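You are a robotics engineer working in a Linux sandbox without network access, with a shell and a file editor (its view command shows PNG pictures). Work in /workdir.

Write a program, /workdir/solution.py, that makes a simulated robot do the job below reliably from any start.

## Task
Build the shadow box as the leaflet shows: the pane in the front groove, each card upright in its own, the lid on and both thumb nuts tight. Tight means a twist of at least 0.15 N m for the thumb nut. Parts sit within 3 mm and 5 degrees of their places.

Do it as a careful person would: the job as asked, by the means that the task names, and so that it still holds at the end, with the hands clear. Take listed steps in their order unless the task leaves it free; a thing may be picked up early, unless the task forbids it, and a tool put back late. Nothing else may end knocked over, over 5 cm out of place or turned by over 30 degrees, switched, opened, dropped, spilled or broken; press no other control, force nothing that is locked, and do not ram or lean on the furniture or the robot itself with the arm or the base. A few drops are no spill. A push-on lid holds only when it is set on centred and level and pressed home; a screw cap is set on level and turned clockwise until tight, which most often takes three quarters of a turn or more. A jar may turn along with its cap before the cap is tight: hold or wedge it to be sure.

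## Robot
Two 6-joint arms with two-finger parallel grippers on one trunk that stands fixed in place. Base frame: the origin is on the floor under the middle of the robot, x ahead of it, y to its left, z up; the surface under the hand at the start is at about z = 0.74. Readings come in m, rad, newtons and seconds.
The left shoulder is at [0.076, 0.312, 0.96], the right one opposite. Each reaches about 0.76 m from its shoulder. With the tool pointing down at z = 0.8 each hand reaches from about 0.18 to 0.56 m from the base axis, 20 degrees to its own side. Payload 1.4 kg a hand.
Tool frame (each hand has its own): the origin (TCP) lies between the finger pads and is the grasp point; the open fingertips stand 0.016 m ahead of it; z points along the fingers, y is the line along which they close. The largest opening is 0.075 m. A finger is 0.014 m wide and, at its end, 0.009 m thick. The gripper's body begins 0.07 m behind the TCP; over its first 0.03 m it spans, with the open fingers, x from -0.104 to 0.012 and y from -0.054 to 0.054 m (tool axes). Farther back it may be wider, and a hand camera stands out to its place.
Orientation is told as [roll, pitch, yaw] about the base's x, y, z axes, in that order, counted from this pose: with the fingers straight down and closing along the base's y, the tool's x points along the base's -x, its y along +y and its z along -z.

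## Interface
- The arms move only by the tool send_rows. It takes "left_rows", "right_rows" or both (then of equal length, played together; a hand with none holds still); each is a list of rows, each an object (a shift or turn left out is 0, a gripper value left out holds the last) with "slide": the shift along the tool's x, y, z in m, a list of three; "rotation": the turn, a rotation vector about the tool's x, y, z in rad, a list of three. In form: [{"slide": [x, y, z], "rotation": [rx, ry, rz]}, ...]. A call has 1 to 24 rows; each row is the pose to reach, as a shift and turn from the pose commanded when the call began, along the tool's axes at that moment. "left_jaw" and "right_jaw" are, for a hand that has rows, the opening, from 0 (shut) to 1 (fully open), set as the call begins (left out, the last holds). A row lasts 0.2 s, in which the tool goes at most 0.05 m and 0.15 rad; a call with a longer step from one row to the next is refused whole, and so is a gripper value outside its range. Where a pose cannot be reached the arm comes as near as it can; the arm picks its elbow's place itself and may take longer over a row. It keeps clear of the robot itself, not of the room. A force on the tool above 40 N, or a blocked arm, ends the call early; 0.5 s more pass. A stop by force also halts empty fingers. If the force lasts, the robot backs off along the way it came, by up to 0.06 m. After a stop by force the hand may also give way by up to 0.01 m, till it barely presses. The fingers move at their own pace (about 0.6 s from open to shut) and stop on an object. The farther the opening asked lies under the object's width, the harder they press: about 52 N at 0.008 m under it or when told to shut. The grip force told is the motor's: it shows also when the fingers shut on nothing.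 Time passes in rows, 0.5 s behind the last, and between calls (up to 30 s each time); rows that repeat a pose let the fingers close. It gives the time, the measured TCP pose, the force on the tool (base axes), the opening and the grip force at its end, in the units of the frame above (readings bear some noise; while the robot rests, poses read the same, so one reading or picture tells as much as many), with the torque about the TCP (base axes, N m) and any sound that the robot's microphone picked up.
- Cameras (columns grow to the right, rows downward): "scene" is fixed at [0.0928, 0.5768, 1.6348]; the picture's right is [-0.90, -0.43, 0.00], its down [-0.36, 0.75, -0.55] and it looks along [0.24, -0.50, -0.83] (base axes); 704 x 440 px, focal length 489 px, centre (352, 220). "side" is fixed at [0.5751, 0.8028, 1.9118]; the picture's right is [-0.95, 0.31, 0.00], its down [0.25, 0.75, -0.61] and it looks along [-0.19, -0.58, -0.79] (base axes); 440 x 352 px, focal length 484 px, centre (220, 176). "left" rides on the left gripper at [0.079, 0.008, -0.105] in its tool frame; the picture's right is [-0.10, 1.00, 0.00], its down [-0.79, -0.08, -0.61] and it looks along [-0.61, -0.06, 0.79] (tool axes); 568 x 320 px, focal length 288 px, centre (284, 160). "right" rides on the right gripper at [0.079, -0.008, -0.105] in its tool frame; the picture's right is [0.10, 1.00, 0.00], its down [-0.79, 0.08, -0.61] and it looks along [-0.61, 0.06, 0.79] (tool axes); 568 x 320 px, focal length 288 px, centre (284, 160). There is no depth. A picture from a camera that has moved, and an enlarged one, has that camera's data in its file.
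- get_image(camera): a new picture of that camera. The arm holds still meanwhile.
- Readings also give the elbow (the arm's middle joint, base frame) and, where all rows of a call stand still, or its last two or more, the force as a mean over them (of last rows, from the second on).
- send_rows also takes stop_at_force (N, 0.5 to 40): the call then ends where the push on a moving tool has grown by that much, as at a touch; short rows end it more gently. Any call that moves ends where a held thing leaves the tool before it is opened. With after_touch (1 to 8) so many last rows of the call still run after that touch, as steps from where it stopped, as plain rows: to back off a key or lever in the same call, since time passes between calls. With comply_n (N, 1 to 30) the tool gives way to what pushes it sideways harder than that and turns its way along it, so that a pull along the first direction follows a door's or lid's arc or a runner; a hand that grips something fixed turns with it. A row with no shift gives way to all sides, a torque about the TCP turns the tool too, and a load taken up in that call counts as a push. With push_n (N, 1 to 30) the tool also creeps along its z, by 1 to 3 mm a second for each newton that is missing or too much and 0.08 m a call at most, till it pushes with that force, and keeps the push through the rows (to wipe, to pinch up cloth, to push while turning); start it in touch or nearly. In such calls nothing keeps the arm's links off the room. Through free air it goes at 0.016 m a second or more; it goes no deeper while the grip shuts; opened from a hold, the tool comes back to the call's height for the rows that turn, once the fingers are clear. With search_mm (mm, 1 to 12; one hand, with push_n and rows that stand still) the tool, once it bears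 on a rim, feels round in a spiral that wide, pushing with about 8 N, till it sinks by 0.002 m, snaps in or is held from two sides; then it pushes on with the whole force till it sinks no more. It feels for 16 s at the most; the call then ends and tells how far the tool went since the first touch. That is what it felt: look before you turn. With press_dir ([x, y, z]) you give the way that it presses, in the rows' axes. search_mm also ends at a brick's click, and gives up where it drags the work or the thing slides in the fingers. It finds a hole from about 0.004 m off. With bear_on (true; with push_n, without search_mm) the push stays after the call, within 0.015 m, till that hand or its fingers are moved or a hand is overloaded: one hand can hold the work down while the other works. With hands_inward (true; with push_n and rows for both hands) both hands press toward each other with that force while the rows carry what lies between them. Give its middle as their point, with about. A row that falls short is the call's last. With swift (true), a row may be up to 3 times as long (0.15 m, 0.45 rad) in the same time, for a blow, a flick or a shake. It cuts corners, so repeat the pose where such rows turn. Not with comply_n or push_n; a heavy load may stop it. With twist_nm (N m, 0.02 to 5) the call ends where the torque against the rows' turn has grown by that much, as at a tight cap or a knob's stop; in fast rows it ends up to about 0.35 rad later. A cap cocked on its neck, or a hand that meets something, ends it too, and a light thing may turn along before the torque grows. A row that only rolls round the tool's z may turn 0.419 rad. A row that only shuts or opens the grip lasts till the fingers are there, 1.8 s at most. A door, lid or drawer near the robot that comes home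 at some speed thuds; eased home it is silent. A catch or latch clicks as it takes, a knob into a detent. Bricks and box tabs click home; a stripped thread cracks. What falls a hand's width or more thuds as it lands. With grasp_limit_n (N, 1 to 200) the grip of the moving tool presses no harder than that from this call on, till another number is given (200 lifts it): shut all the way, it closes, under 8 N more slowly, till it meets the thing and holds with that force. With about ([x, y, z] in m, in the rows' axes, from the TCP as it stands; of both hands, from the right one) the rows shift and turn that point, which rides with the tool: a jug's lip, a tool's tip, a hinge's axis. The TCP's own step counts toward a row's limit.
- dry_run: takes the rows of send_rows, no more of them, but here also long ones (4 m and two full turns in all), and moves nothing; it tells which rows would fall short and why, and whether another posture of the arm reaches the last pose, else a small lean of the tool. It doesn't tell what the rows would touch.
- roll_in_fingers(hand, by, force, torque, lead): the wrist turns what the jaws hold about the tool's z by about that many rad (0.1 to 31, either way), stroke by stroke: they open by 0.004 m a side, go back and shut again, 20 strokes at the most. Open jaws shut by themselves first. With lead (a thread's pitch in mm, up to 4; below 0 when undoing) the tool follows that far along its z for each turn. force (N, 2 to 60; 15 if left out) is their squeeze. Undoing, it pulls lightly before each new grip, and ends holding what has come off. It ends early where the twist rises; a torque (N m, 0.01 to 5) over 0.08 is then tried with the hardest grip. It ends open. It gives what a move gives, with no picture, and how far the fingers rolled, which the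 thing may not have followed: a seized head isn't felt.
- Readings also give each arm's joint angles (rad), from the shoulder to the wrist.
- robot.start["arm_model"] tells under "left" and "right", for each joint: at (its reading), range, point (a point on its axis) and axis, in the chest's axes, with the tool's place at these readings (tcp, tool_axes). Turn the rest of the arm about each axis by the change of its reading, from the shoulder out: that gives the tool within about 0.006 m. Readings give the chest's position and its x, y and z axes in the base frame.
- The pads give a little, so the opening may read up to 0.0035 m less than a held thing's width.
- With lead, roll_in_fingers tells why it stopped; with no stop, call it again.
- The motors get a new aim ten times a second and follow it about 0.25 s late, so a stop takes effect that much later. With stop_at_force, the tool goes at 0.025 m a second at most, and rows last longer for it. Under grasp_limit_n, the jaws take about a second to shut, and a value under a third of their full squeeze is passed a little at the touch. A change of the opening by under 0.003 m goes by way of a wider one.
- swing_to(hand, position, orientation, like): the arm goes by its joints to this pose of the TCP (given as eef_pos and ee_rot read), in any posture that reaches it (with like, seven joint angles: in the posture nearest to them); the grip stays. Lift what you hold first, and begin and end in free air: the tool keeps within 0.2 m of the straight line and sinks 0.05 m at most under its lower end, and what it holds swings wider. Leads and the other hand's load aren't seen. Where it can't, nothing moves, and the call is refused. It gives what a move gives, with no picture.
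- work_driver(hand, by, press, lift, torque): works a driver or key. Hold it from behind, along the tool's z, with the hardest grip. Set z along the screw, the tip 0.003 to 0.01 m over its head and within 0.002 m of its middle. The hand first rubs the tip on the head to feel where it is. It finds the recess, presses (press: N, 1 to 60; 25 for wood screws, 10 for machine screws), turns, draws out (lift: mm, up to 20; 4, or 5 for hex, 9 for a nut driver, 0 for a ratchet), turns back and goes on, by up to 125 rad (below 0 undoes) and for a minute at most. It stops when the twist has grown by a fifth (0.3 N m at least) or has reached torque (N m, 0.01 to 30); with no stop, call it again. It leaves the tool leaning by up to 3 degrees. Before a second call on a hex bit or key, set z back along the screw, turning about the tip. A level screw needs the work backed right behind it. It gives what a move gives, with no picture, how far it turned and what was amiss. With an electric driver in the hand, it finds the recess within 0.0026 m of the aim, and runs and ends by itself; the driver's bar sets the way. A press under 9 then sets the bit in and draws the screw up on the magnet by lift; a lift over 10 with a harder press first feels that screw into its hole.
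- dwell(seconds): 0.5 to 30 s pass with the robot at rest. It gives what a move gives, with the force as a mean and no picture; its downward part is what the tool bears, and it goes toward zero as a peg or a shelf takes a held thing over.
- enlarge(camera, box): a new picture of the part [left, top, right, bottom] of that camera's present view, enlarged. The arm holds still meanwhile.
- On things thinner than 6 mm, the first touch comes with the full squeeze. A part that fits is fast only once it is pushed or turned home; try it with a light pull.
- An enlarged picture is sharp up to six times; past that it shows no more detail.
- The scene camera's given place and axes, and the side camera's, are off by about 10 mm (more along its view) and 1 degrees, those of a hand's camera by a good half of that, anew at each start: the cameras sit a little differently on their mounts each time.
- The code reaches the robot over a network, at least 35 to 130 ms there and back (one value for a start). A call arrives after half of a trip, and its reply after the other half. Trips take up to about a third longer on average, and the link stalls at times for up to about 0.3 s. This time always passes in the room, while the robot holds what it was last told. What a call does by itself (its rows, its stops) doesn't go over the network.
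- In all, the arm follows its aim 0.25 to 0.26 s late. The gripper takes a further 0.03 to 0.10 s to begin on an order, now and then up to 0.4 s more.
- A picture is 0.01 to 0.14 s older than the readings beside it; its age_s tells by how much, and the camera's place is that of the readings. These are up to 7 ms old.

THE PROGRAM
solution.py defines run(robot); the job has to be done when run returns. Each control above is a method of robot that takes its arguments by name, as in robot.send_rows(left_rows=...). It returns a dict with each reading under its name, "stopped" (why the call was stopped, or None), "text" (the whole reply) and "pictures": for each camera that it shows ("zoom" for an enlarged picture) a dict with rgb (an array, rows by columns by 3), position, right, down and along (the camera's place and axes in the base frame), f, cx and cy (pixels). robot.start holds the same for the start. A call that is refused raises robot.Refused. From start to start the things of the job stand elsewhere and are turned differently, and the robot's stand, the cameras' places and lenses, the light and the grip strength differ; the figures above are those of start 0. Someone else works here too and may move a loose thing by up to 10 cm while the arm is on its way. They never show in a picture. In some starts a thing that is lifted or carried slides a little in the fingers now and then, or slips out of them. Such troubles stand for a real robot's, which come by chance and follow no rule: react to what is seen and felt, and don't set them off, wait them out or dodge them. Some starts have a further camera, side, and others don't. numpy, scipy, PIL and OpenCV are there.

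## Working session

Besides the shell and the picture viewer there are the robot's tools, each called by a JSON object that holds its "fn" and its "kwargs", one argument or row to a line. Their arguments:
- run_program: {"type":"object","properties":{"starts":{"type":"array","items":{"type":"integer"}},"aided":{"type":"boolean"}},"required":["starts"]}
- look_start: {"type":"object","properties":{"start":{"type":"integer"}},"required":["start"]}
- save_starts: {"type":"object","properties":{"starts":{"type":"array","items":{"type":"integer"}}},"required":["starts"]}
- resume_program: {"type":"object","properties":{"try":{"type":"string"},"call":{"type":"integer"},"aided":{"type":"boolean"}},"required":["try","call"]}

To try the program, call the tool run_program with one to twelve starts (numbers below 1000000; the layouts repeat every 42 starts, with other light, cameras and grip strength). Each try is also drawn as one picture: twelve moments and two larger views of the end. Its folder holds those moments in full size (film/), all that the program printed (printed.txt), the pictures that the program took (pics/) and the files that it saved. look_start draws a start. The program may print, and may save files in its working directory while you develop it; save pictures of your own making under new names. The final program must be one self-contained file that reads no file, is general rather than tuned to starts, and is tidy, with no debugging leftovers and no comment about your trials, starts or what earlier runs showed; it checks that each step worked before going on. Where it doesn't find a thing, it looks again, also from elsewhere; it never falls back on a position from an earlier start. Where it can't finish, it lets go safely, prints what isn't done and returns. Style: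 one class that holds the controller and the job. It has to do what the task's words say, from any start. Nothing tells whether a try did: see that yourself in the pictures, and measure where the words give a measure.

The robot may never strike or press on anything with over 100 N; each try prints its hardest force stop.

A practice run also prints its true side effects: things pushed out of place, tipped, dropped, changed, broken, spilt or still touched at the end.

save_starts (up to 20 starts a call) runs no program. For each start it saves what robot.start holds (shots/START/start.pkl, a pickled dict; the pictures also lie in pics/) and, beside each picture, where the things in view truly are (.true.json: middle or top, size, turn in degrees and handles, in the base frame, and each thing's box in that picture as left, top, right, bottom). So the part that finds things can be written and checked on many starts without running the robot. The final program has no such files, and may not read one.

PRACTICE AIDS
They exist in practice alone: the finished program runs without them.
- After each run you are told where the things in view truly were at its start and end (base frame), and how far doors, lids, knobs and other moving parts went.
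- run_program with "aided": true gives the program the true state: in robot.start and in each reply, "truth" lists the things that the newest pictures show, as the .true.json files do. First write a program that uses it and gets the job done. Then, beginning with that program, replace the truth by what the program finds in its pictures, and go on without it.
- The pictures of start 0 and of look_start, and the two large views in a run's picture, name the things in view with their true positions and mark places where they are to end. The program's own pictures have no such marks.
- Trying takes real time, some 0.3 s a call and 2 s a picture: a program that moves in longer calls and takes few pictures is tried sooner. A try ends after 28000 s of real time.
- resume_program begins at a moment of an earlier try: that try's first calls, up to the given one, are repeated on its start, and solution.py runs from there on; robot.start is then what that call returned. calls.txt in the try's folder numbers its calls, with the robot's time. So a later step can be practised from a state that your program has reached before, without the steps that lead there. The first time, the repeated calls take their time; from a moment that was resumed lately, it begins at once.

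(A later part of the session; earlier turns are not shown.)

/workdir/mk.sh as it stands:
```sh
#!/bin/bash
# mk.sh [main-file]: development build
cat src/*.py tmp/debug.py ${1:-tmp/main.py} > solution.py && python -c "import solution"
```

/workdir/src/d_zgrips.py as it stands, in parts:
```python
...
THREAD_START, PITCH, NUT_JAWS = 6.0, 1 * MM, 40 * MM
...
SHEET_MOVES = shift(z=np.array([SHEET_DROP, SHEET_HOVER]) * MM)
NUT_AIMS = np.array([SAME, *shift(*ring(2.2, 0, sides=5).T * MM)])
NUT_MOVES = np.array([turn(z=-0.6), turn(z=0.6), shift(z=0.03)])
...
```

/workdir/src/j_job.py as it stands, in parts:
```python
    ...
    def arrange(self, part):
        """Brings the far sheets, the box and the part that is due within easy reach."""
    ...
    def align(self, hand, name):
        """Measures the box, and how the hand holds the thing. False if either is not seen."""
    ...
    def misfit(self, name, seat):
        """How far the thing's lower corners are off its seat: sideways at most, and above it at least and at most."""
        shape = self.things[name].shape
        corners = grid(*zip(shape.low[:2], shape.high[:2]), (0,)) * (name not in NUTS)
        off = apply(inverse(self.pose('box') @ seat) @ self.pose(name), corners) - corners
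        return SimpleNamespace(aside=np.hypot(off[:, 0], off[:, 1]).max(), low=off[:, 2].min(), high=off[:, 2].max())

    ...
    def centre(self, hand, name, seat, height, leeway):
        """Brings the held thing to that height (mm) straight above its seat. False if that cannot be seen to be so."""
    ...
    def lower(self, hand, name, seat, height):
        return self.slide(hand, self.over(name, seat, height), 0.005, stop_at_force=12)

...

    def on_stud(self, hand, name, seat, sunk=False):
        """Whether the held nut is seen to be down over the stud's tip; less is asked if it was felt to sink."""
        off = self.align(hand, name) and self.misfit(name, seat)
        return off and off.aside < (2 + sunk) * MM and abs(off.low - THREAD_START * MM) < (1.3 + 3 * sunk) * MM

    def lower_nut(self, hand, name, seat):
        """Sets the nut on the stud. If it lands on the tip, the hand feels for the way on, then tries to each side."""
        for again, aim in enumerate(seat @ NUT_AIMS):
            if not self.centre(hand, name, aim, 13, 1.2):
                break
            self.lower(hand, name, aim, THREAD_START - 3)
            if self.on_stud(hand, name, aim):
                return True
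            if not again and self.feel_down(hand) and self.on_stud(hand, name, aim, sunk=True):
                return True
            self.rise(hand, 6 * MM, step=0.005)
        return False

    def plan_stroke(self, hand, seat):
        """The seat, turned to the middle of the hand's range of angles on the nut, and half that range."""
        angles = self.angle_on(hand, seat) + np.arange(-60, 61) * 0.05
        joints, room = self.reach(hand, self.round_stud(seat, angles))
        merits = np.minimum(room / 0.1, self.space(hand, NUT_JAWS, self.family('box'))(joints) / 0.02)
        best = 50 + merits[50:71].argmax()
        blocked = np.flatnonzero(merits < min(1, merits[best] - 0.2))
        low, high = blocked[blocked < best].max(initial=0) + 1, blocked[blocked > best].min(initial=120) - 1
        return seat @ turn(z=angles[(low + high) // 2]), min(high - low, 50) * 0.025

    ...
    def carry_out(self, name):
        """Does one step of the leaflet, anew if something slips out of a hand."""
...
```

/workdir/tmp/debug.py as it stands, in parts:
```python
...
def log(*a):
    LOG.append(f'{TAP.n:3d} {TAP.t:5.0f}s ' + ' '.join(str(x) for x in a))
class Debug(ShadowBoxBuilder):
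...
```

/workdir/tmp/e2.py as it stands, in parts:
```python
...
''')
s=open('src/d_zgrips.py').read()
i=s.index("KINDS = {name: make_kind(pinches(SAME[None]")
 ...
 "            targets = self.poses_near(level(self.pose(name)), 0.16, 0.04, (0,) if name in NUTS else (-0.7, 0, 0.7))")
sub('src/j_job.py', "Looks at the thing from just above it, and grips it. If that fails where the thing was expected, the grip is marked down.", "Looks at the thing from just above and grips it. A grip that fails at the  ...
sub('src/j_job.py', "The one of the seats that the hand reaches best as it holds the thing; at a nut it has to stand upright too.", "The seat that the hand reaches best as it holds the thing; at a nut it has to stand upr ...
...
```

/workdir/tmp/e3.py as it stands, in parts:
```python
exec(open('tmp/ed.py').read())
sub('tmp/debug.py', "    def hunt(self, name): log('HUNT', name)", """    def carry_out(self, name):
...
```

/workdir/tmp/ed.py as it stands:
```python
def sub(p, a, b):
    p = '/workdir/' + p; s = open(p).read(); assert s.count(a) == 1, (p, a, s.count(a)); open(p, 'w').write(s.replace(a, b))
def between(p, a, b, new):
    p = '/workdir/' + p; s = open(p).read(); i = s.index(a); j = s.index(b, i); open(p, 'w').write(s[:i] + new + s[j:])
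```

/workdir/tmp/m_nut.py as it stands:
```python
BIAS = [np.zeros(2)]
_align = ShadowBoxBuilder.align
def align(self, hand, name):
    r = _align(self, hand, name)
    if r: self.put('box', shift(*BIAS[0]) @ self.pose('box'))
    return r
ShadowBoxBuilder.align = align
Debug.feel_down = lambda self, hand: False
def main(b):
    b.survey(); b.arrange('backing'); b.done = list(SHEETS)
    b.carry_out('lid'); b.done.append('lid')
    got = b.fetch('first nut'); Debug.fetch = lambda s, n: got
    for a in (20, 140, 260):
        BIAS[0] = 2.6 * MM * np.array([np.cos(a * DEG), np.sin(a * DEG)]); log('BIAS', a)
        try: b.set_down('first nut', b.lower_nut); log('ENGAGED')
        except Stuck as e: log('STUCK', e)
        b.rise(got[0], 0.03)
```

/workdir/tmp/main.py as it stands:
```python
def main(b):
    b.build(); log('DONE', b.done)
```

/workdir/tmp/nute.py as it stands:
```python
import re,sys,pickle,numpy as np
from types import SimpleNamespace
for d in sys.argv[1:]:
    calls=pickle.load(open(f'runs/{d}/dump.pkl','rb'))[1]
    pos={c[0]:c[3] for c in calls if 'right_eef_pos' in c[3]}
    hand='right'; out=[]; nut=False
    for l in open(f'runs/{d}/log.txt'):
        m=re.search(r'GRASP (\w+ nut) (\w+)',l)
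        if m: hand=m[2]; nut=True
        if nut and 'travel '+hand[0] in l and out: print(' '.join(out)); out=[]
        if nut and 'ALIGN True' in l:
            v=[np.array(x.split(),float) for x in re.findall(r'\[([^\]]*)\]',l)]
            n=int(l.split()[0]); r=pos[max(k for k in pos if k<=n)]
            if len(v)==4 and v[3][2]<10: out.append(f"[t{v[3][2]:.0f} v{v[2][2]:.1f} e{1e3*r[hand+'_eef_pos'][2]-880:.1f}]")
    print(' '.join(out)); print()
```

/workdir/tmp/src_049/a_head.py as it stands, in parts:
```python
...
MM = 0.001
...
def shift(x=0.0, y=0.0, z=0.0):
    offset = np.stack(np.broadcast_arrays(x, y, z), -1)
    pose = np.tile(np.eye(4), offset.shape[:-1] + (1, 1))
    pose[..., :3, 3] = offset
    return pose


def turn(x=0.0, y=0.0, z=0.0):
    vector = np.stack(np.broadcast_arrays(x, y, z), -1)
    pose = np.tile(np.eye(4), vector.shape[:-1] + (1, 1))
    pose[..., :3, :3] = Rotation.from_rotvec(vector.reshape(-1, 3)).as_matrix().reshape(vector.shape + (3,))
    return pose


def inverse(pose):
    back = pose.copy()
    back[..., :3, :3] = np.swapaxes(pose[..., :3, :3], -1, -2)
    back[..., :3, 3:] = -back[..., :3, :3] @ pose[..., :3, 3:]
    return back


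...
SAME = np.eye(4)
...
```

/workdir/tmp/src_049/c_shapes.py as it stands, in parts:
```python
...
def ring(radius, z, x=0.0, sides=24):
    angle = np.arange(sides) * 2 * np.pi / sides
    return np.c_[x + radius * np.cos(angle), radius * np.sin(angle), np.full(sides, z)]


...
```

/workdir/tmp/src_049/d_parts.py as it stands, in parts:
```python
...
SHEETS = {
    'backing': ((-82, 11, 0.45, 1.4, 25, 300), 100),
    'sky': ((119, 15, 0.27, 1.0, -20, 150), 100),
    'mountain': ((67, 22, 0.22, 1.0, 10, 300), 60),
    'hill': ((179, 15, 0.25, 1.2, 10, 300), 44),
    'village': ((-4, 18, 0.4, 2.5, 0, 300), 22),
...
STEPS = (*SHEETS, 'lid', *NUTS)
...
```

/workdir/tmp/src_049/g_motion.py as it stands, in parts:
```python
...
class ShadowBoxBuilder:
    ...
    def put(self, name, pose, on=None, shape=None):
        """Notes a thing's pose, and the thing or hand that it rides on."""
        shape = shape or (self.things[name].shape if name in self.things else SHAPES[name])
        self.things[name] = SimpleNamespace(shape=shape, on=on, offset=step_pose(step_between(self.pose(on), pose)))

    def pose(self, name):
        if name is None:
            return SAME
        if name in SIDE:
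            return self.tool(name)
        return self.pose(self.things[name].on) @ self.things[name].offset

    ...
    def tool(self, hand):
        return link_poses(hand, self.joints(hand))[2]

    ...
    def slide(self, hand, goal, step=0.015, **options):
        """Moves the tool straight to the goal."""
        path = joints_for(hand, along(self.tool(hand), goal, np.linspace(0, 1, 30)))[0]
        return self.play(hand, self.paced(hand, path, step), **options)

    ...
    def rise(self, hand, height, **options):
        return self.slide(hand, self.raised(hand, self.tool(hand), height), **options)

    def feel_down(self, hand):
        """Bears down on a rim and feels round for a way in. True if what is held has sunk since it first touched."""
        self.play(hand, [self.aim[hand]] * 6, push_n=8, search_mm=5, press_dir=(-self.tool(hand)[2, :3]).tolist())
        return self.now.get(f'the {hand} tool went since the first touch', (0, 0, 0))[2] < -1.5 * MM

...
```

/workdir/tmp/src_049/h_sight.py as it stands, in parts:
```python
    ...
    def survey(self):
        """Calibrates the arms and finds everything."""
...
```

View /workdir/tmp/a.png

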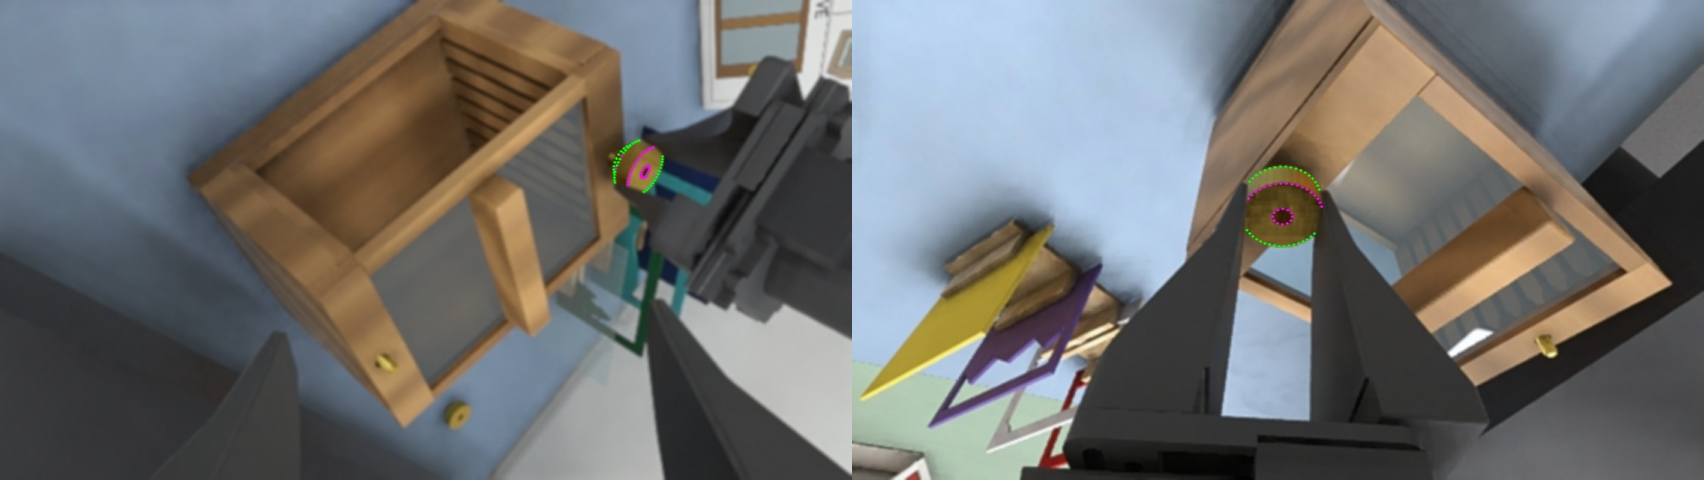

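```bash
cd /workdir; python - <<'E'
exec(open('tmp/ed.py').read())
between('src/j_job.py','    def on_stud(','    def plan_stroke(','''    def touch_stud(self, hand, name, aim):
        """Lowers the nut at this aim till it bears, and measures it there. False if it is not seen."""
        if not self.centre(hand, name, aim, 13, 1.2):
            return False
        self.lower(hand, name, aim, THREAD_START - 3)
        return self.align(hand, name)

    def lower_nut(self, hand, name, seat):
        """Sets the nut on the stud. If it lands on the tip, the hand feels for the way on, then tries to each side."""
        def heights():
            """How high the nut is seen to be, and how high the arm feels itself to be."""
            return np.array([self.misfit(name, seat).low, self.tool(hand)[2, 3]])

        def at_thread(aside, above):
            return self.misfit(name, seat).aside < aside * MM and abs(heights()[0] - THREAD_START * MM) < above * MM

        if not self.touch_stud(hand, name, seat):
            return False
        on_tip = heights()
        if at_thread(2, 1.3) or self.feel_down(hand) and self.align(hand, name) and at_thread(3, 4.3):
            return True
        for aim in seat @ ROUND_STUD:
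            self.rise(hand, 6 * MM, step=0.005)
            if not self.touch_stud(hand, name, aim):
                break
            if at_thread(3.8, 4.3) and (on_tip - heights()).min() > 1.8 * MM:
                return True
        return False

''')
sub('src/j_job.py','seat @ ROUND_STUD','seat @ NUT_AIMS')
sub('src/d_zgrips.py',"NUT_AIMS = np.array([SAME, *shift(*ring(2.2, 0, sides=5).T * MM)])","NUT_AIMS = shift(*ring(2, 0, sides=6).T * MM)")
E
sed -i 's/(20, 140, 260)/(20, 200)/; s/2\.6 \* MM/1.9 * MM/' tmp/m_nut.py; ./mk.sh tmp/m_nut.py; awk 'length>120' src/*.py
```

```text
(no output)
```

{"fn": "run_program", "kwargs": {
  "starts": [423,471],
  "aided": true
}}

```text
start 423: the program ran to its end; ended at 344 s after 209 calls; force stops 0; side effects: sb nut is still touched; picture: runs/052_start423/film.png
truly, at the start (base frame, m): box frame middle [0.556, -0.142, 0.808], turned -8.0 degrees; front pane middle [0.412, -0.344, 0.796], turned -106.0 degrees; snow card middle [0.488, 0.086, 0.796], turned -86.0 degrees; fir card middle [0.458, -0.357, 0.796], turned -106.0 degrees; village card middle [0.44, 0.083, 0.796], turned -86.0 degrees; hill card middle [0.504, -0.371, 0.796], turned -106.0 degrees; mountain card middle [0.536, 0.09, 0.796], turned -86.0 degrees; sky card middle [0.55, -0.384, 0.796], turned -106.0 degrees; backing card middle [0.584, 0.093, 0.796], turned -86.0 degrees; frame lid middle [0.339, 0.089, 0.753], turned -91.0 degrees; thumb nut middle [0.372, -0.177, 0.747], turned 91.0 degrees; thumb nut middle [0.349, -0.293, 0.747], turned 100.0 degrees; ribbon reel middle [0.385, 0.455, 0.749], turned -80.0 degrees; red mailer right inner wall middle [0.393, 0.585, 0.741], turned to -0.0 degrees (shut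 90.0, open 0.0); card holder middle [0.481, -0.364, 0.754], turned -106.0 degrees; red mailer right wall top middle [0.393, 0.615, 0.741], turned to -0.0 degrees (shut 90.0, open 0.0)
truly, at the end (base frame, m): box frame middle [0.353, -0.085, 0.808], turned 0.0 degrees; front pane middle [0.405, -0.354, 0.796], turned -104.0 degrees; snow card middle [0.489, 0.078, 0.796], turned -63.0 degrees; fir card middle [0.454, -0.361, 0.796], turned -104.0 degrees; village card middle [0.448, 0.052, 0.796], turned -62.0 degrees; hill card middle [0.501, -0.372, 0.796], turned -104.0 degrees; mountain card middle [0.532, 0.099, 0.796], turned -63.0 degrees; sky card middle [0.548, -0.384, 0.796], turned -104.0 degrees; backing card middle [0.575, 0.119, 0.796], turned -63.0 degrees; frame lid middle [0.354, -0.085, 0.872], turned 180.0 degrees; thumb nut middle [0.273, -0.084, 0.904], turned 88.0 degrees; thumb nut middle [0.349, -0.293, 0.747], turned 100.0 degrees; card holder middle [0.51, 0.089, 0.754], turned -62.0 degrees; card holder middle [0.478, -0.367, 0.754], turned -104.0 degrees
truly, parts that move: red mailer right inner wall turns from 90 (shut) to 0 (open) degrees: -0 at the start, -0 to -0 on the way, -0 at the end; red mailer right wall top turns from 90 (shut) to 0 (open) degrees: -0 at the start, -0 to -0 on the way, -0 at the end

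start 471: the program ran to its end; ended at 325 s after 186 calls; force stops 0; side effects: sb nut is still touched; picture: runs/052_start471/film.png
truly, at the start (base frame, m): box frame middle [0.363, -0.102, 0.808], turned 6.0 degrees; front pane middle [0.436, -0.293, 0.796], turned -113.0 degrees; snow card middle [0.502, 0.086, 0.796], turned -62.0 degrees; fir card middle [0.48, -0.312, 0.796], turned -113.0 degrees; village card middle [0.459, 0.064, 0.796], turned -62.0 degrees; hill card middle [0.524, -0.331, 0.796], turned -113.0 degrees; mountain card middle [0.544, 0.109, 0.796], turned -62.0 degrees; sky card middle [0.569, -0.349, 0.796], turned -113.0 degrees; backing card middle [0.586, 0.131, 0.796], turned -62.0 degrees; frame lid middle [0.339, 0.139, 0.753], turned 91.0 degrees; thumb nut middle [0.344, -0.25, 0.747], turned 107.0 degrees; thumb nut middle [0.289, -0.243, 0.747], turned -73.0 degrees; ribbon reel middle [0.385, 0.505, 0.749], turned -80.0 degrees; card holder middle [0.502, -0.321, 0.754], turned -113.0 degrees; red mailer right inner wall middle [0.393, 0.635, 0.741], turned to -0.0 degrees (shut 90.0, open 0.0); red mailer right wall top middle [0.393, 0.665, 0.741], turned to -0.0 degrees (shut 90.0, open 0.0)
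truly, at the end (base frame, m): box frame middle [0.373, -0.088, 0.841], turned -74.0 degrees; front pane middle [0.438, -0.294, 0.796], turned -113.0 degrees; snow card middle [0.502, 0.086, 0.796], turned -62.0 degrees; fir card middle [0.482, -0.313, 0.796], turned -113.0 degrees; village card middle [0.459, 0.064, 0.796], turned -62.0 degrees; hill card middle [0.526, -0.332, 0.796], turned -113.0 degrees; mountain card middle [0.544, 0.109, 0.796], turned -62.0 degrees; sky card middle [0.571, -0.351, 0.796], turned -113.0 degrees; backing card middle [0.586, 0.131, 0.796], turned -62.0 degrees; frame lid middle [0.373, -0.061, 0.899], turned 106.0 degrees; thumb nut middle [0.393, -0.13, 0.938], turned 157.0 degrees; thumb nut middle [0.289, -0.243, 0.747], turned -73.0 degrees; card holder middle [0.504, -0.322, 0.754], turned -113.0 degrees; card holder middle [0.523, 0.098, 0.754], turned -62.0 degrees; shadow box leaflet middle [0.795, 0.01, 0.873], turned -86.0 degrees
truly, parts that move: red mailer right inner wall turns from 90 (shut) to 0 (open) degrees: -0 at the start, -0 to -0 on the way, -0 at the end; red mailer right wall top turns from 90 (shut) to 0 (open) degrees: -0 at the start, -0 to -0 on the way, -0 at the end
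```

```bash
cd /workdir; python tmp/nute.py 052_start423 052_start471; for s in 423 471; do echo == $s; sed -n '/BIAS/,$p' runs/052_start$s/log.txt | grep -v "  find " | grep "ALIGN\|BIAS\|ENGAGED\|STUCK\|!\|travel\|\[0.0 0.0 " | cut -c1-150; done
```

```text
[t9 v10.1 e26.3] [t7 v8.1 e24.5]
[t9 v9.5 e15.5] [t6 v6.7 e12.8]

[t9 v9.1 e18.5] [t9 v9.1 e18.2] [t9 v9.2 e18.5] [t6 v6.0 e15.3]


== 423
149   268s BIAS 20
150   275s     travel r [0.273 -0.073 0.931] left [-0.1 -2.2 0.1] room 0.22 free 33 w 24.5
151   281s     travel l [0.346 0.223 1.047] left [-0.9 0.2 -1.9] room 0.13 free 49 w 74.8
154   282s   ALIGN True [1.1 -4.6 38.8][-1.1 -2.5 -0.9] mid believed [0.8 -4.5 38.8] true [-0.2 -5.0 38.0] tilt 0
161   289s   ALIGN True [-0.8 0.1 13.0][-0.3 0.1 0.1] mid believed [-0.8 0.1 13.0] true [-2.0 -0.3 12.0] tilt 3
164   292s   ALIGN True [-0.7 0.7 10.1][-0.3 0.1 0.7] mid believed [-0.7 0.7 10.1] true [-2.4 0.6 9.0] tilt 4
165   294s     slide r [0.0 0.0 6.0] left [1.6 1.5 -3.2][0.0 -0.1 -0.3] F [-0.8 -1.0 -0.9] w 24.5
167   294s   ALIGN True [-1.6 -0.8 11.8][-0.2 0.4 0.5] mid believed [-1.6 -0.7 11.8] true [-2.9 -0.7 11.0] tilt 4
174   300s   ALIGN True [0.7 0.8 13.0][-0.6 -0.5 -0.5] mid believed [0.6 0.8 13.0] true [-1.4 0.9 12.0] tilt 4
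180   305s   ALIGN True [2.8 -1.0 12.5][-0.3 -0.5 -0.1] mid believed [2.8 -1.0 12.5] true [1.5 -1.1 12.0] tilt 4
183   307s   ALIGN True [1.1 0.7 8.1][-0.1 -0.5 0.4] mid believed [1.0 0.7 8.1] true [-0.1 0.4 7.0] tilt 6
183   307s ENGAGED
184   310s     slide r [0.0 0.0 30.0] left [1.8 0.6 -2.4][0.3 -0.2 -0.1] F [-0.8 0.3 -1.4] w 24.5
184   310s BIAS 200
185   316s     travel r [0.280 -0.087 0.932] left [0.6 1.6 0.6] room 0.27 free 29 w 24.5
186   323s     travel l [0.310 0.075 1.007] left [0.3 -0.2 -0.5] room 0.28 free 64 w 74.8
189   324s   ALIGN True [4.4 -5.1 39.8][2.9 2.5 0.4] mid believed [4.7 -5.4 39.8] true [2.1 -5.4 40.0] tilt 5
192   327s   ALIGN True [-0.2 -1.2 13.4][0.2 0.5 0.0] mid believed [-0.1 -1.2 13.4] true [-2.0 -1.4 13.0] tilt 2
195   330s   ALIGN True [-1.4 0.5 9.5][0.4 0.1 -0.4] mid believed [-1.4 0.5 9.5] true [-4.0 0.5 9.0] tilt 2
196   333s     slide r [0.0 0.0 6.0] left [0.8 -1.4 -3.2][0.0 -0.0 -0.1] F [-0.9 -0.7 -0.5] w 24.5
198   333s   ALIGN True [-1.1 2.6 11.6][-0.1 -0.1 -0.4] mid believed [-1.1 2.6 11.6] true [-3.1 2.6 11.0] tilt 1
205   338s   ALIGN True [2.4 -0.3 12.3][-0.2 -0.1 0.1] mid believed [2.4 -0.2 12.3] true [-0.0 -0.4 12.0] tilt 1
208   341s   ALIGN True [2.2 -0.2 6.7][-0.1 -0.2 -0.0] mid believed [2.2 -0.2 6.7] true [-0.0 -0.4 6.0] tilt 0
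208   341s ENGAGED
209   344s     slide r [0.0 0.0 30.0] left [3.9 0.4 -3.4][-0.6 0.9 -0.1] F [0.3 0.3 -1.7] w 24.5
== 471
107   201s BIAS 20
108   204s     travel r [0.387 -0.146 0.930] left [-2.5 1.2 -6.0] room 0.29 free 39 w 24.3
109   208s     travel l [0.242 0.049 1.010] left [0.2 -2.1 3.0] room 0.77 free 68 w 75.0
112   209s   ALIGN True [0.8 -1.7 48.5][-0.3 -1.1 -0.3] mid believed [0.7 -1.7 48.5] true [3.3 -2.8 49.0] tilt 1
117   215s   ALIGN True [-0.6 -0.5 13.5][-0.0 0.1 -0.1] mid believed [-0.6 -0.5 13.5] true [2.0 -2.3 13.0] tilt 1
118   218s   ! send_rows | stopped in row 3 (right hand): the force on the tool changed by as much as was asked; the commanded pose now lies on the ro
120   218s   ALIGN True [-1.2 -0.1 9.1][-0.5 0.3 0.1] mid believed [-1.1 -0.0 9.1] true [2.0 -2.3 9.0] tilt 2
121   222s     slide r [0.0 0.0 6.0] left [2.9 1.7 -0.4][-1.1 -0.3 0.4] F [-0.3 -0.7 -1.3] w 24.3
123   222s   ALIGN True [2.1 -2.2 14.0][-1.5 0.2 0.4] mid believed [2.1 -2.0 14.0] true [4.7 -3.3 14.0] tilt 2
130   228s   ALIGN True [2.6 2.0 14.2][-0.2 0.3 0.2] mid believed [2.6 2.0 14.2] true [5.3 0.2 14.0] tilt 1
134   232s   ALIGN True [1.8 -0.3 13.7][-0.1 0.1 -0.2] mid believed [1.8 -0.2 13.7] true [5.2 -2.0 14.0] tilt 1
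135   235s   ! send_rows | stopped in row 3 (right hand): the force on the tool changed by as much as was asked; the commanded pose now lies on the ro
137   235s   ALIGN True [1.4 -0.5 9.1][-0.2 0.3 -0.2] mid believed [1.4 -0.5 9.1] true [4.3 -2.4 9.0] tilt 1
138   238s     slide r [0.0 0.0 6.0] left [1.3 0.6 -0.9][0.2 -0.1 0.1] F [-3.1 -1.3 -1.0] w 24.3
140   238s   ALIGN True [2.8 -1.9 14.3][0.0 0.6 -0.1] mid believed [2.9 -1.9 14.3] true [5.6 -2.9 14.0] tilt 1
145   242s   ALIGN True [0.1 2.7 12.0][0.2 0.0 -0.1] mid believed [0.1 2.6 12.0] true [2.6 1.2 12.0] tilt 1
146   245s   ! send_rows | stopped in row 2 (right hand): the force on the tool changed by as much as was asked; the commanded pose now lies on the ro
148   245s   ALIGN True [0.0 2.4 9.2][-0.4 -0.1 0.0] mid believed [0.0 2.5 9.2] true [3.0 0.3 9.0] tilt 1
149   248s     slide r [0.0 0.0 6.0] left [-0.3 -0.1 -1.6][0.1 -0.1 -0.0] F [-0.2 1.0 -1.3] w 24.3
151   248s   ALIGN True [-0.0 2.5 12.8][-0.3 -0.2 0.0] mid believed [-0.0 2.6 12.8] true [3.0 0.3 13.0] tilt 1
156   252s   ALIGN True [-0.3 1.3 14.7][-0.2 -0.4 -0.1] mid believed [-0.3 1.3 14.7] true [2.5 -1.0 15.0] tilt 1
159   255s   ALIGN True [-2.7 1.4 6.0][0.2 -0.4 -0.2] mid believed [-2.7 1.4 6.0] true [0.3 -0.9 6.0] tilt 0
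159   255s ENGAGED
160   258s     slide r [0.0 0.0 30.0] left [9.0 4.5 -7.3][-0.1 2.2 0.1] F [-0.3 3.3 -10.7] w 24.2
160   258s BIAS 200
161   259s     travel r [0.389 -0.148 0.929] left [-4.2 -6.1 3.2] room 0.30 free 30 w 23.0
162   264s     travel l [0.249 0.081 0.998] left [-1.0 -2.4 -1.0] room 0.61 free 96 w 75.0
165   265s   ALIGN False [8.1 -1.1 38.5][0.6 -1.8 -0.0] mid believed [7.8 -1.2 38.5] true [12.9 7.2 36.0] tilt 11
166   268s     slide r [0.0 0.0 5.0] left [0.7 0.6 -2.5][0.2 0.0 0.1] F [0.1 0.9 -7.2] w 22.9
168   275s     travel l [0.276 0.032 0.926] left [1.9 0.5 1.0] room 0.64 free 47 w 75.0
171   280s     travel l [0.200 0.200 1.000] left [-0.7 -0.8 1.9] room 0.02 free 100 w 75.0
174   286s     travel l [0.360 0.200 1.000] left [0.9 2.8 -0.1] room 0.11 free 100 w 75.0
177   295s     travel l [0.280 0.300 1.000] left [-1.5 -0.4 -0.5] room 0.10 free 100 w 75.0
180   305s     travel l [0.300 0.120 1.000] left [1.6 -2.0 -2.0] room 0.11 free 100 w 75.0
183   314s     travel l [0.200 0.100 1.000] left [-0.7 0.7 -1.3] room 0.08 free 62 w 75.0
185   315s STUCK the box was not found again
186   325s     slide r [0.0 0.0 30.0] left [-0.3 -0.3 -3.2][0.2 -0.2 0.1] F [-0.9 1.0 -11.6] w 22.9
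```

```bash
cd /workdir; python - <<'E'
exec(open('tmp/ed.py').read())
sub('src/j_job.py','''    def lower_nut(self''','''    def held_by_thread(self, hand, name, seat):
        """Lifts the nut a little. If it is then seen to have stayed on the stud, the hand comes down again."""
        resting, height = self.tool(hand), self.misfit(name, seat).low
        self.rise(hand, 0.012, step=0.005)
        if not self.align(hand, name) or self.misfit(name, seat).low > height + 3 * MM:
            return False
        self.slide(hand, resting, 0.005)
        return self.align(hand, name)

    def lower_nut(self''')
sub('src/j_job.py','''            self.rise(hand, 6 * MM, step=0.005)
''','''            if self.held_by_thread(hand, name, seat):
                return True
''')
E
cat > tmp/m_nut.py <<'E'
_lower = ShadowBoxBuilder.lower_nut
def lower_nut(self, hand, name, seat):
    if name == 'second nut':
        _align = ShadowBoxBuilder.align
        def align(self, hand, name):
            r = _align(self, hand, name)
            if r: self.put('box', shift(1.2 * MM, -1.6 * MM) @ self.pose('box'))
            return r
        ShadowBoxBuilder.align = align; Debug.feel_down = lambda self, hand: False
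        try: return _lower(self, hand, name, seat)
        finally: ShadowBoxBuilder.align = _align
    if not _lower(self, hand, name, seat): return False
    stud = self.pose('box') @ seat
    self.slide(hand, stud @ shift(z=-1 * MM) @ turn(z=-0.25) @ inverse(stud) @ self.tool(hand)); self.align(hand, name)
    r = self.held_by_thread(hand, name, seat); log('PULL', r); return r
Debug.lower_nut = lower_nut
def main(b):
    b.survey(); b.arrange('backing'); b.done = list(SHEETS)
    for name in STEPS[8:]: b.carry_out(name); b.done.append(name)
    log('DONE')
E
./mk.sh tmp/m_nut.py; awk 'length>120' src/*.py
```

```text
(no output)
```

{"fn": "run_program", "kwargs": {
  "starts": [471,475],
  "aided": true
}}

```text
start 471: the program ran to its end; ended at 767 s after 368 calls; force stops 0; side effects: none; picture: runs/053_start471/film.png
truly, at the start (base frame, m): box frame middle [0.363, -0.102, 0.808], turned 6.0 degrees; front pane middle [0.436, -0.293, 0.796], turned -113.0 degrees; snow card middle [0.502, 0.086, 0.796], turned -62.0 degrees; fir card middle [0.48, -0.312, 0.796], turned -113.0 degrees; village card middle [0.459, 0.064, 0.796], turned -62.0 degrees; hill card middle [0.524, -0.331, 0.796], turned -113.0 degrees; mountain card middle [0.544, 0.109, 0.796], turned -62.0 degrees; sky card middle [0.569, -0.349, 0.796], turned -113.0 degrees; backing card middle [0.586, 0.131, 0.796], turned -62.0 degrees; frame lid middle [0.339, 0.139, 0.753], turned 91.0 degrees; thumb nut middle [0.344, -0.25, 0.747], turned 107.0 degrees; thumb nut middle [0.289, -0.243, 0.747], turned -73.0 degrees; ribbon reel middle [0.385, 0.505, 0.749], turned -80.0 degrees; card holder middle [0.502, -0.321, 0.754], turned -113.0 degrees; red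 mailer right inner wall middle [0.393, 0.635, 0.741], turned to -0.0 degrees (shut 90.0, open 0.0); red mailer right wall top middle [0.393, 0.665, 0.741], turned to -0.0 degrees (shut 90.0, open 0.0)
truly, at the end (base frame, m): box frame middle [0.36, -0.065, 0.808], turned -73.0 degrees; front pane middle [0.437, -0.293, 0.796], turned -113.0 degrees; snow card middle [0.502, 0.086, 0.796], turned -62.0 degrees; fir card middle [0.482, -0.312, 0.796], turned -113.0 degrees; village card middle [0.459, 0.064, 0.796], turned -62.0 degrees; hill card middle [0.526, -0.331, 0.796], turned -113.0 degrees; mountain card middle [0.544, 0.109, 0.796], turned -62.0 degrees; sky card middle [0.57, -0.35, 0.796], turned -113.0 degrees; backing card middle [0.586, 0.131, 0.796], turned -62.0 degrees; frame lid middle [0.361, -0.064, 0.872], turned 107.0 degrees; thumb nut middle [0.384, -0.141, 0.874], turned 147.0 degrees; thumb nut middle [0.337, 0.012, 0.874], turned -107.0 degrees; card holder middle [0.523, 0.098, 0.754], turned -62.0 degrees; card holder middle [0.504, -0.322, 0.754], turned -113.0 degrees
truly, parts that move: red mailer right inner wall turns from 90 (shut) to 0 (open) degrees: -0 at the start, -0 to -0 on the way, -0 at the end; red mailer right wall top turns from 90 (shut) to 0 (open) degrees: -0 at the start, -0 to -0 on the way, -0 at the end

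start 475: the program ran to its end; ended at 788 s after 381 calls; force stops 0; side effects: none; picture: runs/053_start475/film.png
truly, at the start (base frame, m): box frame middle [0.381, -0.111, 0.808], turned -9.0 degrees; front pane middle [0.359, -0.337, 0.796], turned -101.0 degrees; snow card middle [0.418, 0.146, 0.796], turned -78.0 degrees; fir card middle [0.406, -0.346, 0.796], turned -101.0 degrees; village card middle [0.371, 0.136, 0.796], turned -78.0 degrees; hill card middle [0.453, -0.355, 0.796], turned -101.0 degrees; mountain card middle [0.465, 0.156, 0.796], turned -78.0 degrees; sky card middle [0.5, -0.364, 0.796], turned -101.0 degrees; backing card middle [0.512, 0.167, 0.796], turned -78.0 degrees; frame lid middle [0.232, 0.092, 0.753], turned -96.0 degrees; thumb nut middle [0.25, -0.146, 0.747], turned 98.0 degrees; thumb nut middle [0.225, -0.343, 0.747], turned -148.0 degrees; ribbon reel middle [0.285, 0.455, 0.749], turned -80.0 degrees; card holder middle [0.43, -0.35, 0.754], turned -101.0 degrees; red mailer right inner wall middle [0.293, 0.585, 0.741], turned to -0.0 degrees (shut 90.0, open 0.0); red mailer right wall top middle [0.293, 0.615, 0.741], turned to -0.0 degrees (shut 90.0, open 0.0)
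truly, at the end (base frame, m): box frame middle [0.345, -0.065, 0.808], turned -30.0 degrees; front pane middle [0.359, -0.337, 0.796], turned -101.0 degrees; snow card middle [0.418, 0.146, 0.796], turned -78.0 degrees; fir card middle [0.406, -0.346, 0.796], turned -101.0 degrees; village card middle [0.371, 0.136, 0.796], turned -78.0 degrees; hill card middle [0.453, -0.355, 0.796], turned -101.0 degrees; mountain card middle [0.465, 0.156, 0.796], turned -78.0 degrees; sky card middle [0.5, -0.364, 0.796], turned -101.0 degrees; backing card middle [0.512, 0.167, 0.796], turned -78.0 degrees; frame lid middle [0.345, -0.066, 0.872], turned -30.0 degrees; thumb nut middle [0.276, -0.025, 0.874], turned -121.0 degrees; thumb nut middle [0.414, -0.106, 0.874], turned -142.0 degrees; card holder middle [0.43, -0.35, 0.754], turned -101.0 degrees; card holder middle [0.442, 0.151, 0.754], turned -78.0 degrees; shadow box leaflet middle [0.725, -0.057, 0.873], turned -89.0 degrees
truly, parts that move: red mailer right inner wall turns from 90 (shut) to 0 (open) degrees: -0 at the start, -0 to -0 on the way, -0 at the end; red mailer right wall top turns from 90 (shut) to 0 (open) degrees: -0 at the start, -0 to -0 on the way, -0 at the end
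```

```bash
cd /workdir; for s in 471 475; do echo == $s; sed -n '/before first nut/,$p' runs/053_start$s/log.txt | grep -v "  find " | grep "ALIGN\|PULL\|STUCK\|TIGHTEN\|0.0 0.0 12\|DONE\|== " | cut -c1-150; done
```

```text
== 471
 91   175s ==  before first nut real 184s cpu 91s
116   214s   ALIGN True [2.3 -1.6 47.6][-1.1 -0.1 -0.5] mid believed [2.3 -1.4 47.6] true [3.9 -0.1 47.0] tilt 1
120   218s   ALIGN True [-0.1 -0.8 13.4][-0.2 0.1 0.0] mid believed [-0.0 -0.8 13.4] true [1.6 0.0 13.0] tilt 0
123   221s   ALIGN True [-1.6 -0.1 6.1][-0.2 -0.3 -0.0] mid believed [-1.6 -0.1 6.1] true [-0.6 0.2 6.0] tilt 0
126   224s   ALIGN True [-1.7 -0.6 6.1][-0.3 -0.0 6.5] mid believed [-1.7 -0.6 6.1] true [-0.6 -0.1 6.0] tilt 0
127   228s     slide r [0.0 0.0 12.0] left [5.5 3.7 -5.0][-0.4 1.0 0.0] F [-3.3 -1.8 -8.3] w 24.4
129   228s   ALIGN True [-1.4 -0.6 6.3][0.7 -0.0 4.0] mid believed [-1.4 -0.7 6.3] true [2.0 1.8 12.0] tilt 2
132   230s   ALIGN True [-1.6 -0.6 6.1][-0.3 -0.2 5.6] mid believed [-1.7 -0.6 6.1] true [0.1 -0.8 6.0] tilt 0
132   230s PULL True
227   464s   TIGHTEN True [1.6 0.4 2.9][0.4 0.6 21.6] true [-0.1 0.6 0.0] yaw 156.0 tilt 0 box [0.361, -0.066] -73.0
233   474s ==  before second nut real 410s cpu 120s
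245   499s   ALIGN True [-4.3 3.2 43.4][1.2 -1.5 0.5] mid believed [-4.5 3.0 43.4] true [-3.6 3.8 43.0] tilt 0
249   504s   ALIGN True [0.2 -0.1 12.8][0.0 -0.2 -0.2] mid believed [0.1 -0.1 12.8] true [0.5 -0.4 12.0] tilt 2
252   507s   ALIGN True [-1.1 0.6 6.7][0.4 -0.7 -0.2] mid believed [-1.2 0.6 6.7] true [1.2 0.8 6.0] tilt 0
362   757s   TIGHTEN True [1.7 -0.1 1.5][0.6 0.5 14.3] true [-0.2 0.8 0.0] yaw -98.0 tilt 0 box [0.361, -0.065] -73.0
368   766s DONE
== 475
 90   174s ==  before first nut real 191s cpu 101s
102   205s   ALIGN True [-0.7 3.6 40.9][0.2 -0.1 0.1] mid believed [-0.7 3.5 40.9] true [-0.6 3.7 40.0] tilt 1
109   211s   ALIGN True [-0.3 -0.5 12.6][0.1 0.2 -0.0] mid believed [-0.2 -0.5 12.6] true [0.1 -0.2 12.0] tilt 1
112   214s   ALIGN True [-0.2 -0.4 6.2][1.2 0.8 0.0] mid believed [-0.1 -0.6 6.2] true [0.1 -0.2 6.0] tilt 0
115   217s   ALIGN True [0.2 -0.6 6.3][0.6 0.9 6.7] mid believed [0.3 -0.7 6.3] true [0.1 -0.2 6.0] tilt 0
116   219s     slide r [0.0 0.0 12.0] left [1.4 -0.8 -8.1][0.5 0.3 -0.0] F [1.7 -0.4 -10.4] w 22.9
118   219s   ALIGN True [0.1 -0.5 6.4][0.6 0.7 6.8] mid believed [0.2 -0.6 6.4] true [-0.7 -0.7 8.0] tilt 1
121   222s   ALIGN True [0.0 -0.4 6.4][1.0 0.5 6.8] mid believed [0.1 -0.5 6.4] true [-0.7 0.7 6.0] tilt 0
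121   222s PULL True
225   456s   TIGHTEN True [1.8 0.2 0.9][0.2 0.6 12.2] true [0.4 0.8 0.0] yaw -110.0 tilt 0 box [0.344, -0.066] -31.0
231   464s ==  before second nut real 413s cpu 131s
242   488s   ALIGN True [5.2 2.2 41.9][-1.5 2.0 0.2] mid believed [5.4 2.4 41.9] true [4.1 0.3 42.0] tilt 1
248   494s   ALIGN True [0.0 -0.3 12.3][0.1 -0.4 0.3] mid believed [-0.0 -0.3 12.3] true [-1.0 -2.7 12.0] tilt 2
251   497s   ALIGN True [1.2 -0.3 9.3][-0.1 -0.8 0.2] mid believed [1.1 -0.3 9.3] true [-0.1 -3.1 9.0] tilt 2
252   500s     slide r [0.0 0.0 12.0] left [-0.0 1.3 -1.8][-0.0 -0.1 -0.1] F [-0.8 -1.6 -0.7] w 23.3
254   500s   ALIGN True [3.1 -0.0 18.8][0.1 -1.0 0.0] mid believed [2.9 -0.0 18.8] true [1.3 -2.7 18.0] tilt 2
256   500s   ALIGN True [3.1 0.0 18.9][-0.0 -1.1 0.0] mid believed [3.0 0.0 18.9] true [1.3 -2.7 18.0] tilt 2
259   505s   ALIGN True [2.4 -0.2 13.2][-0.2 -0.2 -0.0] mid believed [2.4 -0.1 13.2] true [1.3 -2.7 13.0] tilt 1
262   508s   ALIGN True [1.6 -0.4 9.3][-0.4 -0.3 -0.0] mid believed [1.6 -0.3 9.3] true [-0.1 -3.1 9.0] tilt 1
263   511s     slide r [0.0 0.0 12.0] left [0.9 0.2 -2.4][0.1 -0.1 0.2] F [0.2 0.6 -1.6] w 23.3
265   511s   ALIGN True [2.1 -0.2 18.1][-0.2 -0.2 -0.0] mid believed [2.0 -0.2 18.1] true [0.4 -2.3 18.0] tilt 1
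267   511s   ALIGN True [2.2 -0.2 18.3][-0.2 -0.2 -0.1] mid believed [2.1 -0.2 18.3] true [0.4 -2.3 18.0] tilt 1
272   517s   ALIGN True [1.5 0.8 14.0][-0.2 0.2 -0.1] mid believed [1.5 0.8 14.0] true [-0.0 -0.9 14.0] tilt 1
275   520s   ALIGN True [0.8 2.5 6.2][-0.5 0.5 0.0] mid believed [0.9 2.6 6.2] true [-0.4 0.5 6.0] tilt 0
368   764s   TIGHTEN False [3.5 1.7 5.7][0.5 0.7 29.5] true [-0.7 -0.8 0.0] yaw -129.0 tilt 0 box [0.345, -0.065] -30.0
375   776s   TIGHTEN True [2.7 0.0 1.4][0.4 1.0 5.9] true [-0.7 -0.8 0.0] yaw -136.0 tilt 0 box [0.345, -0.065] -30.0
381   788s DONE
```

```bash
cd /workdir; cp -r src tmp/src_053; ./mk.sh
```

```text
(no output)
```

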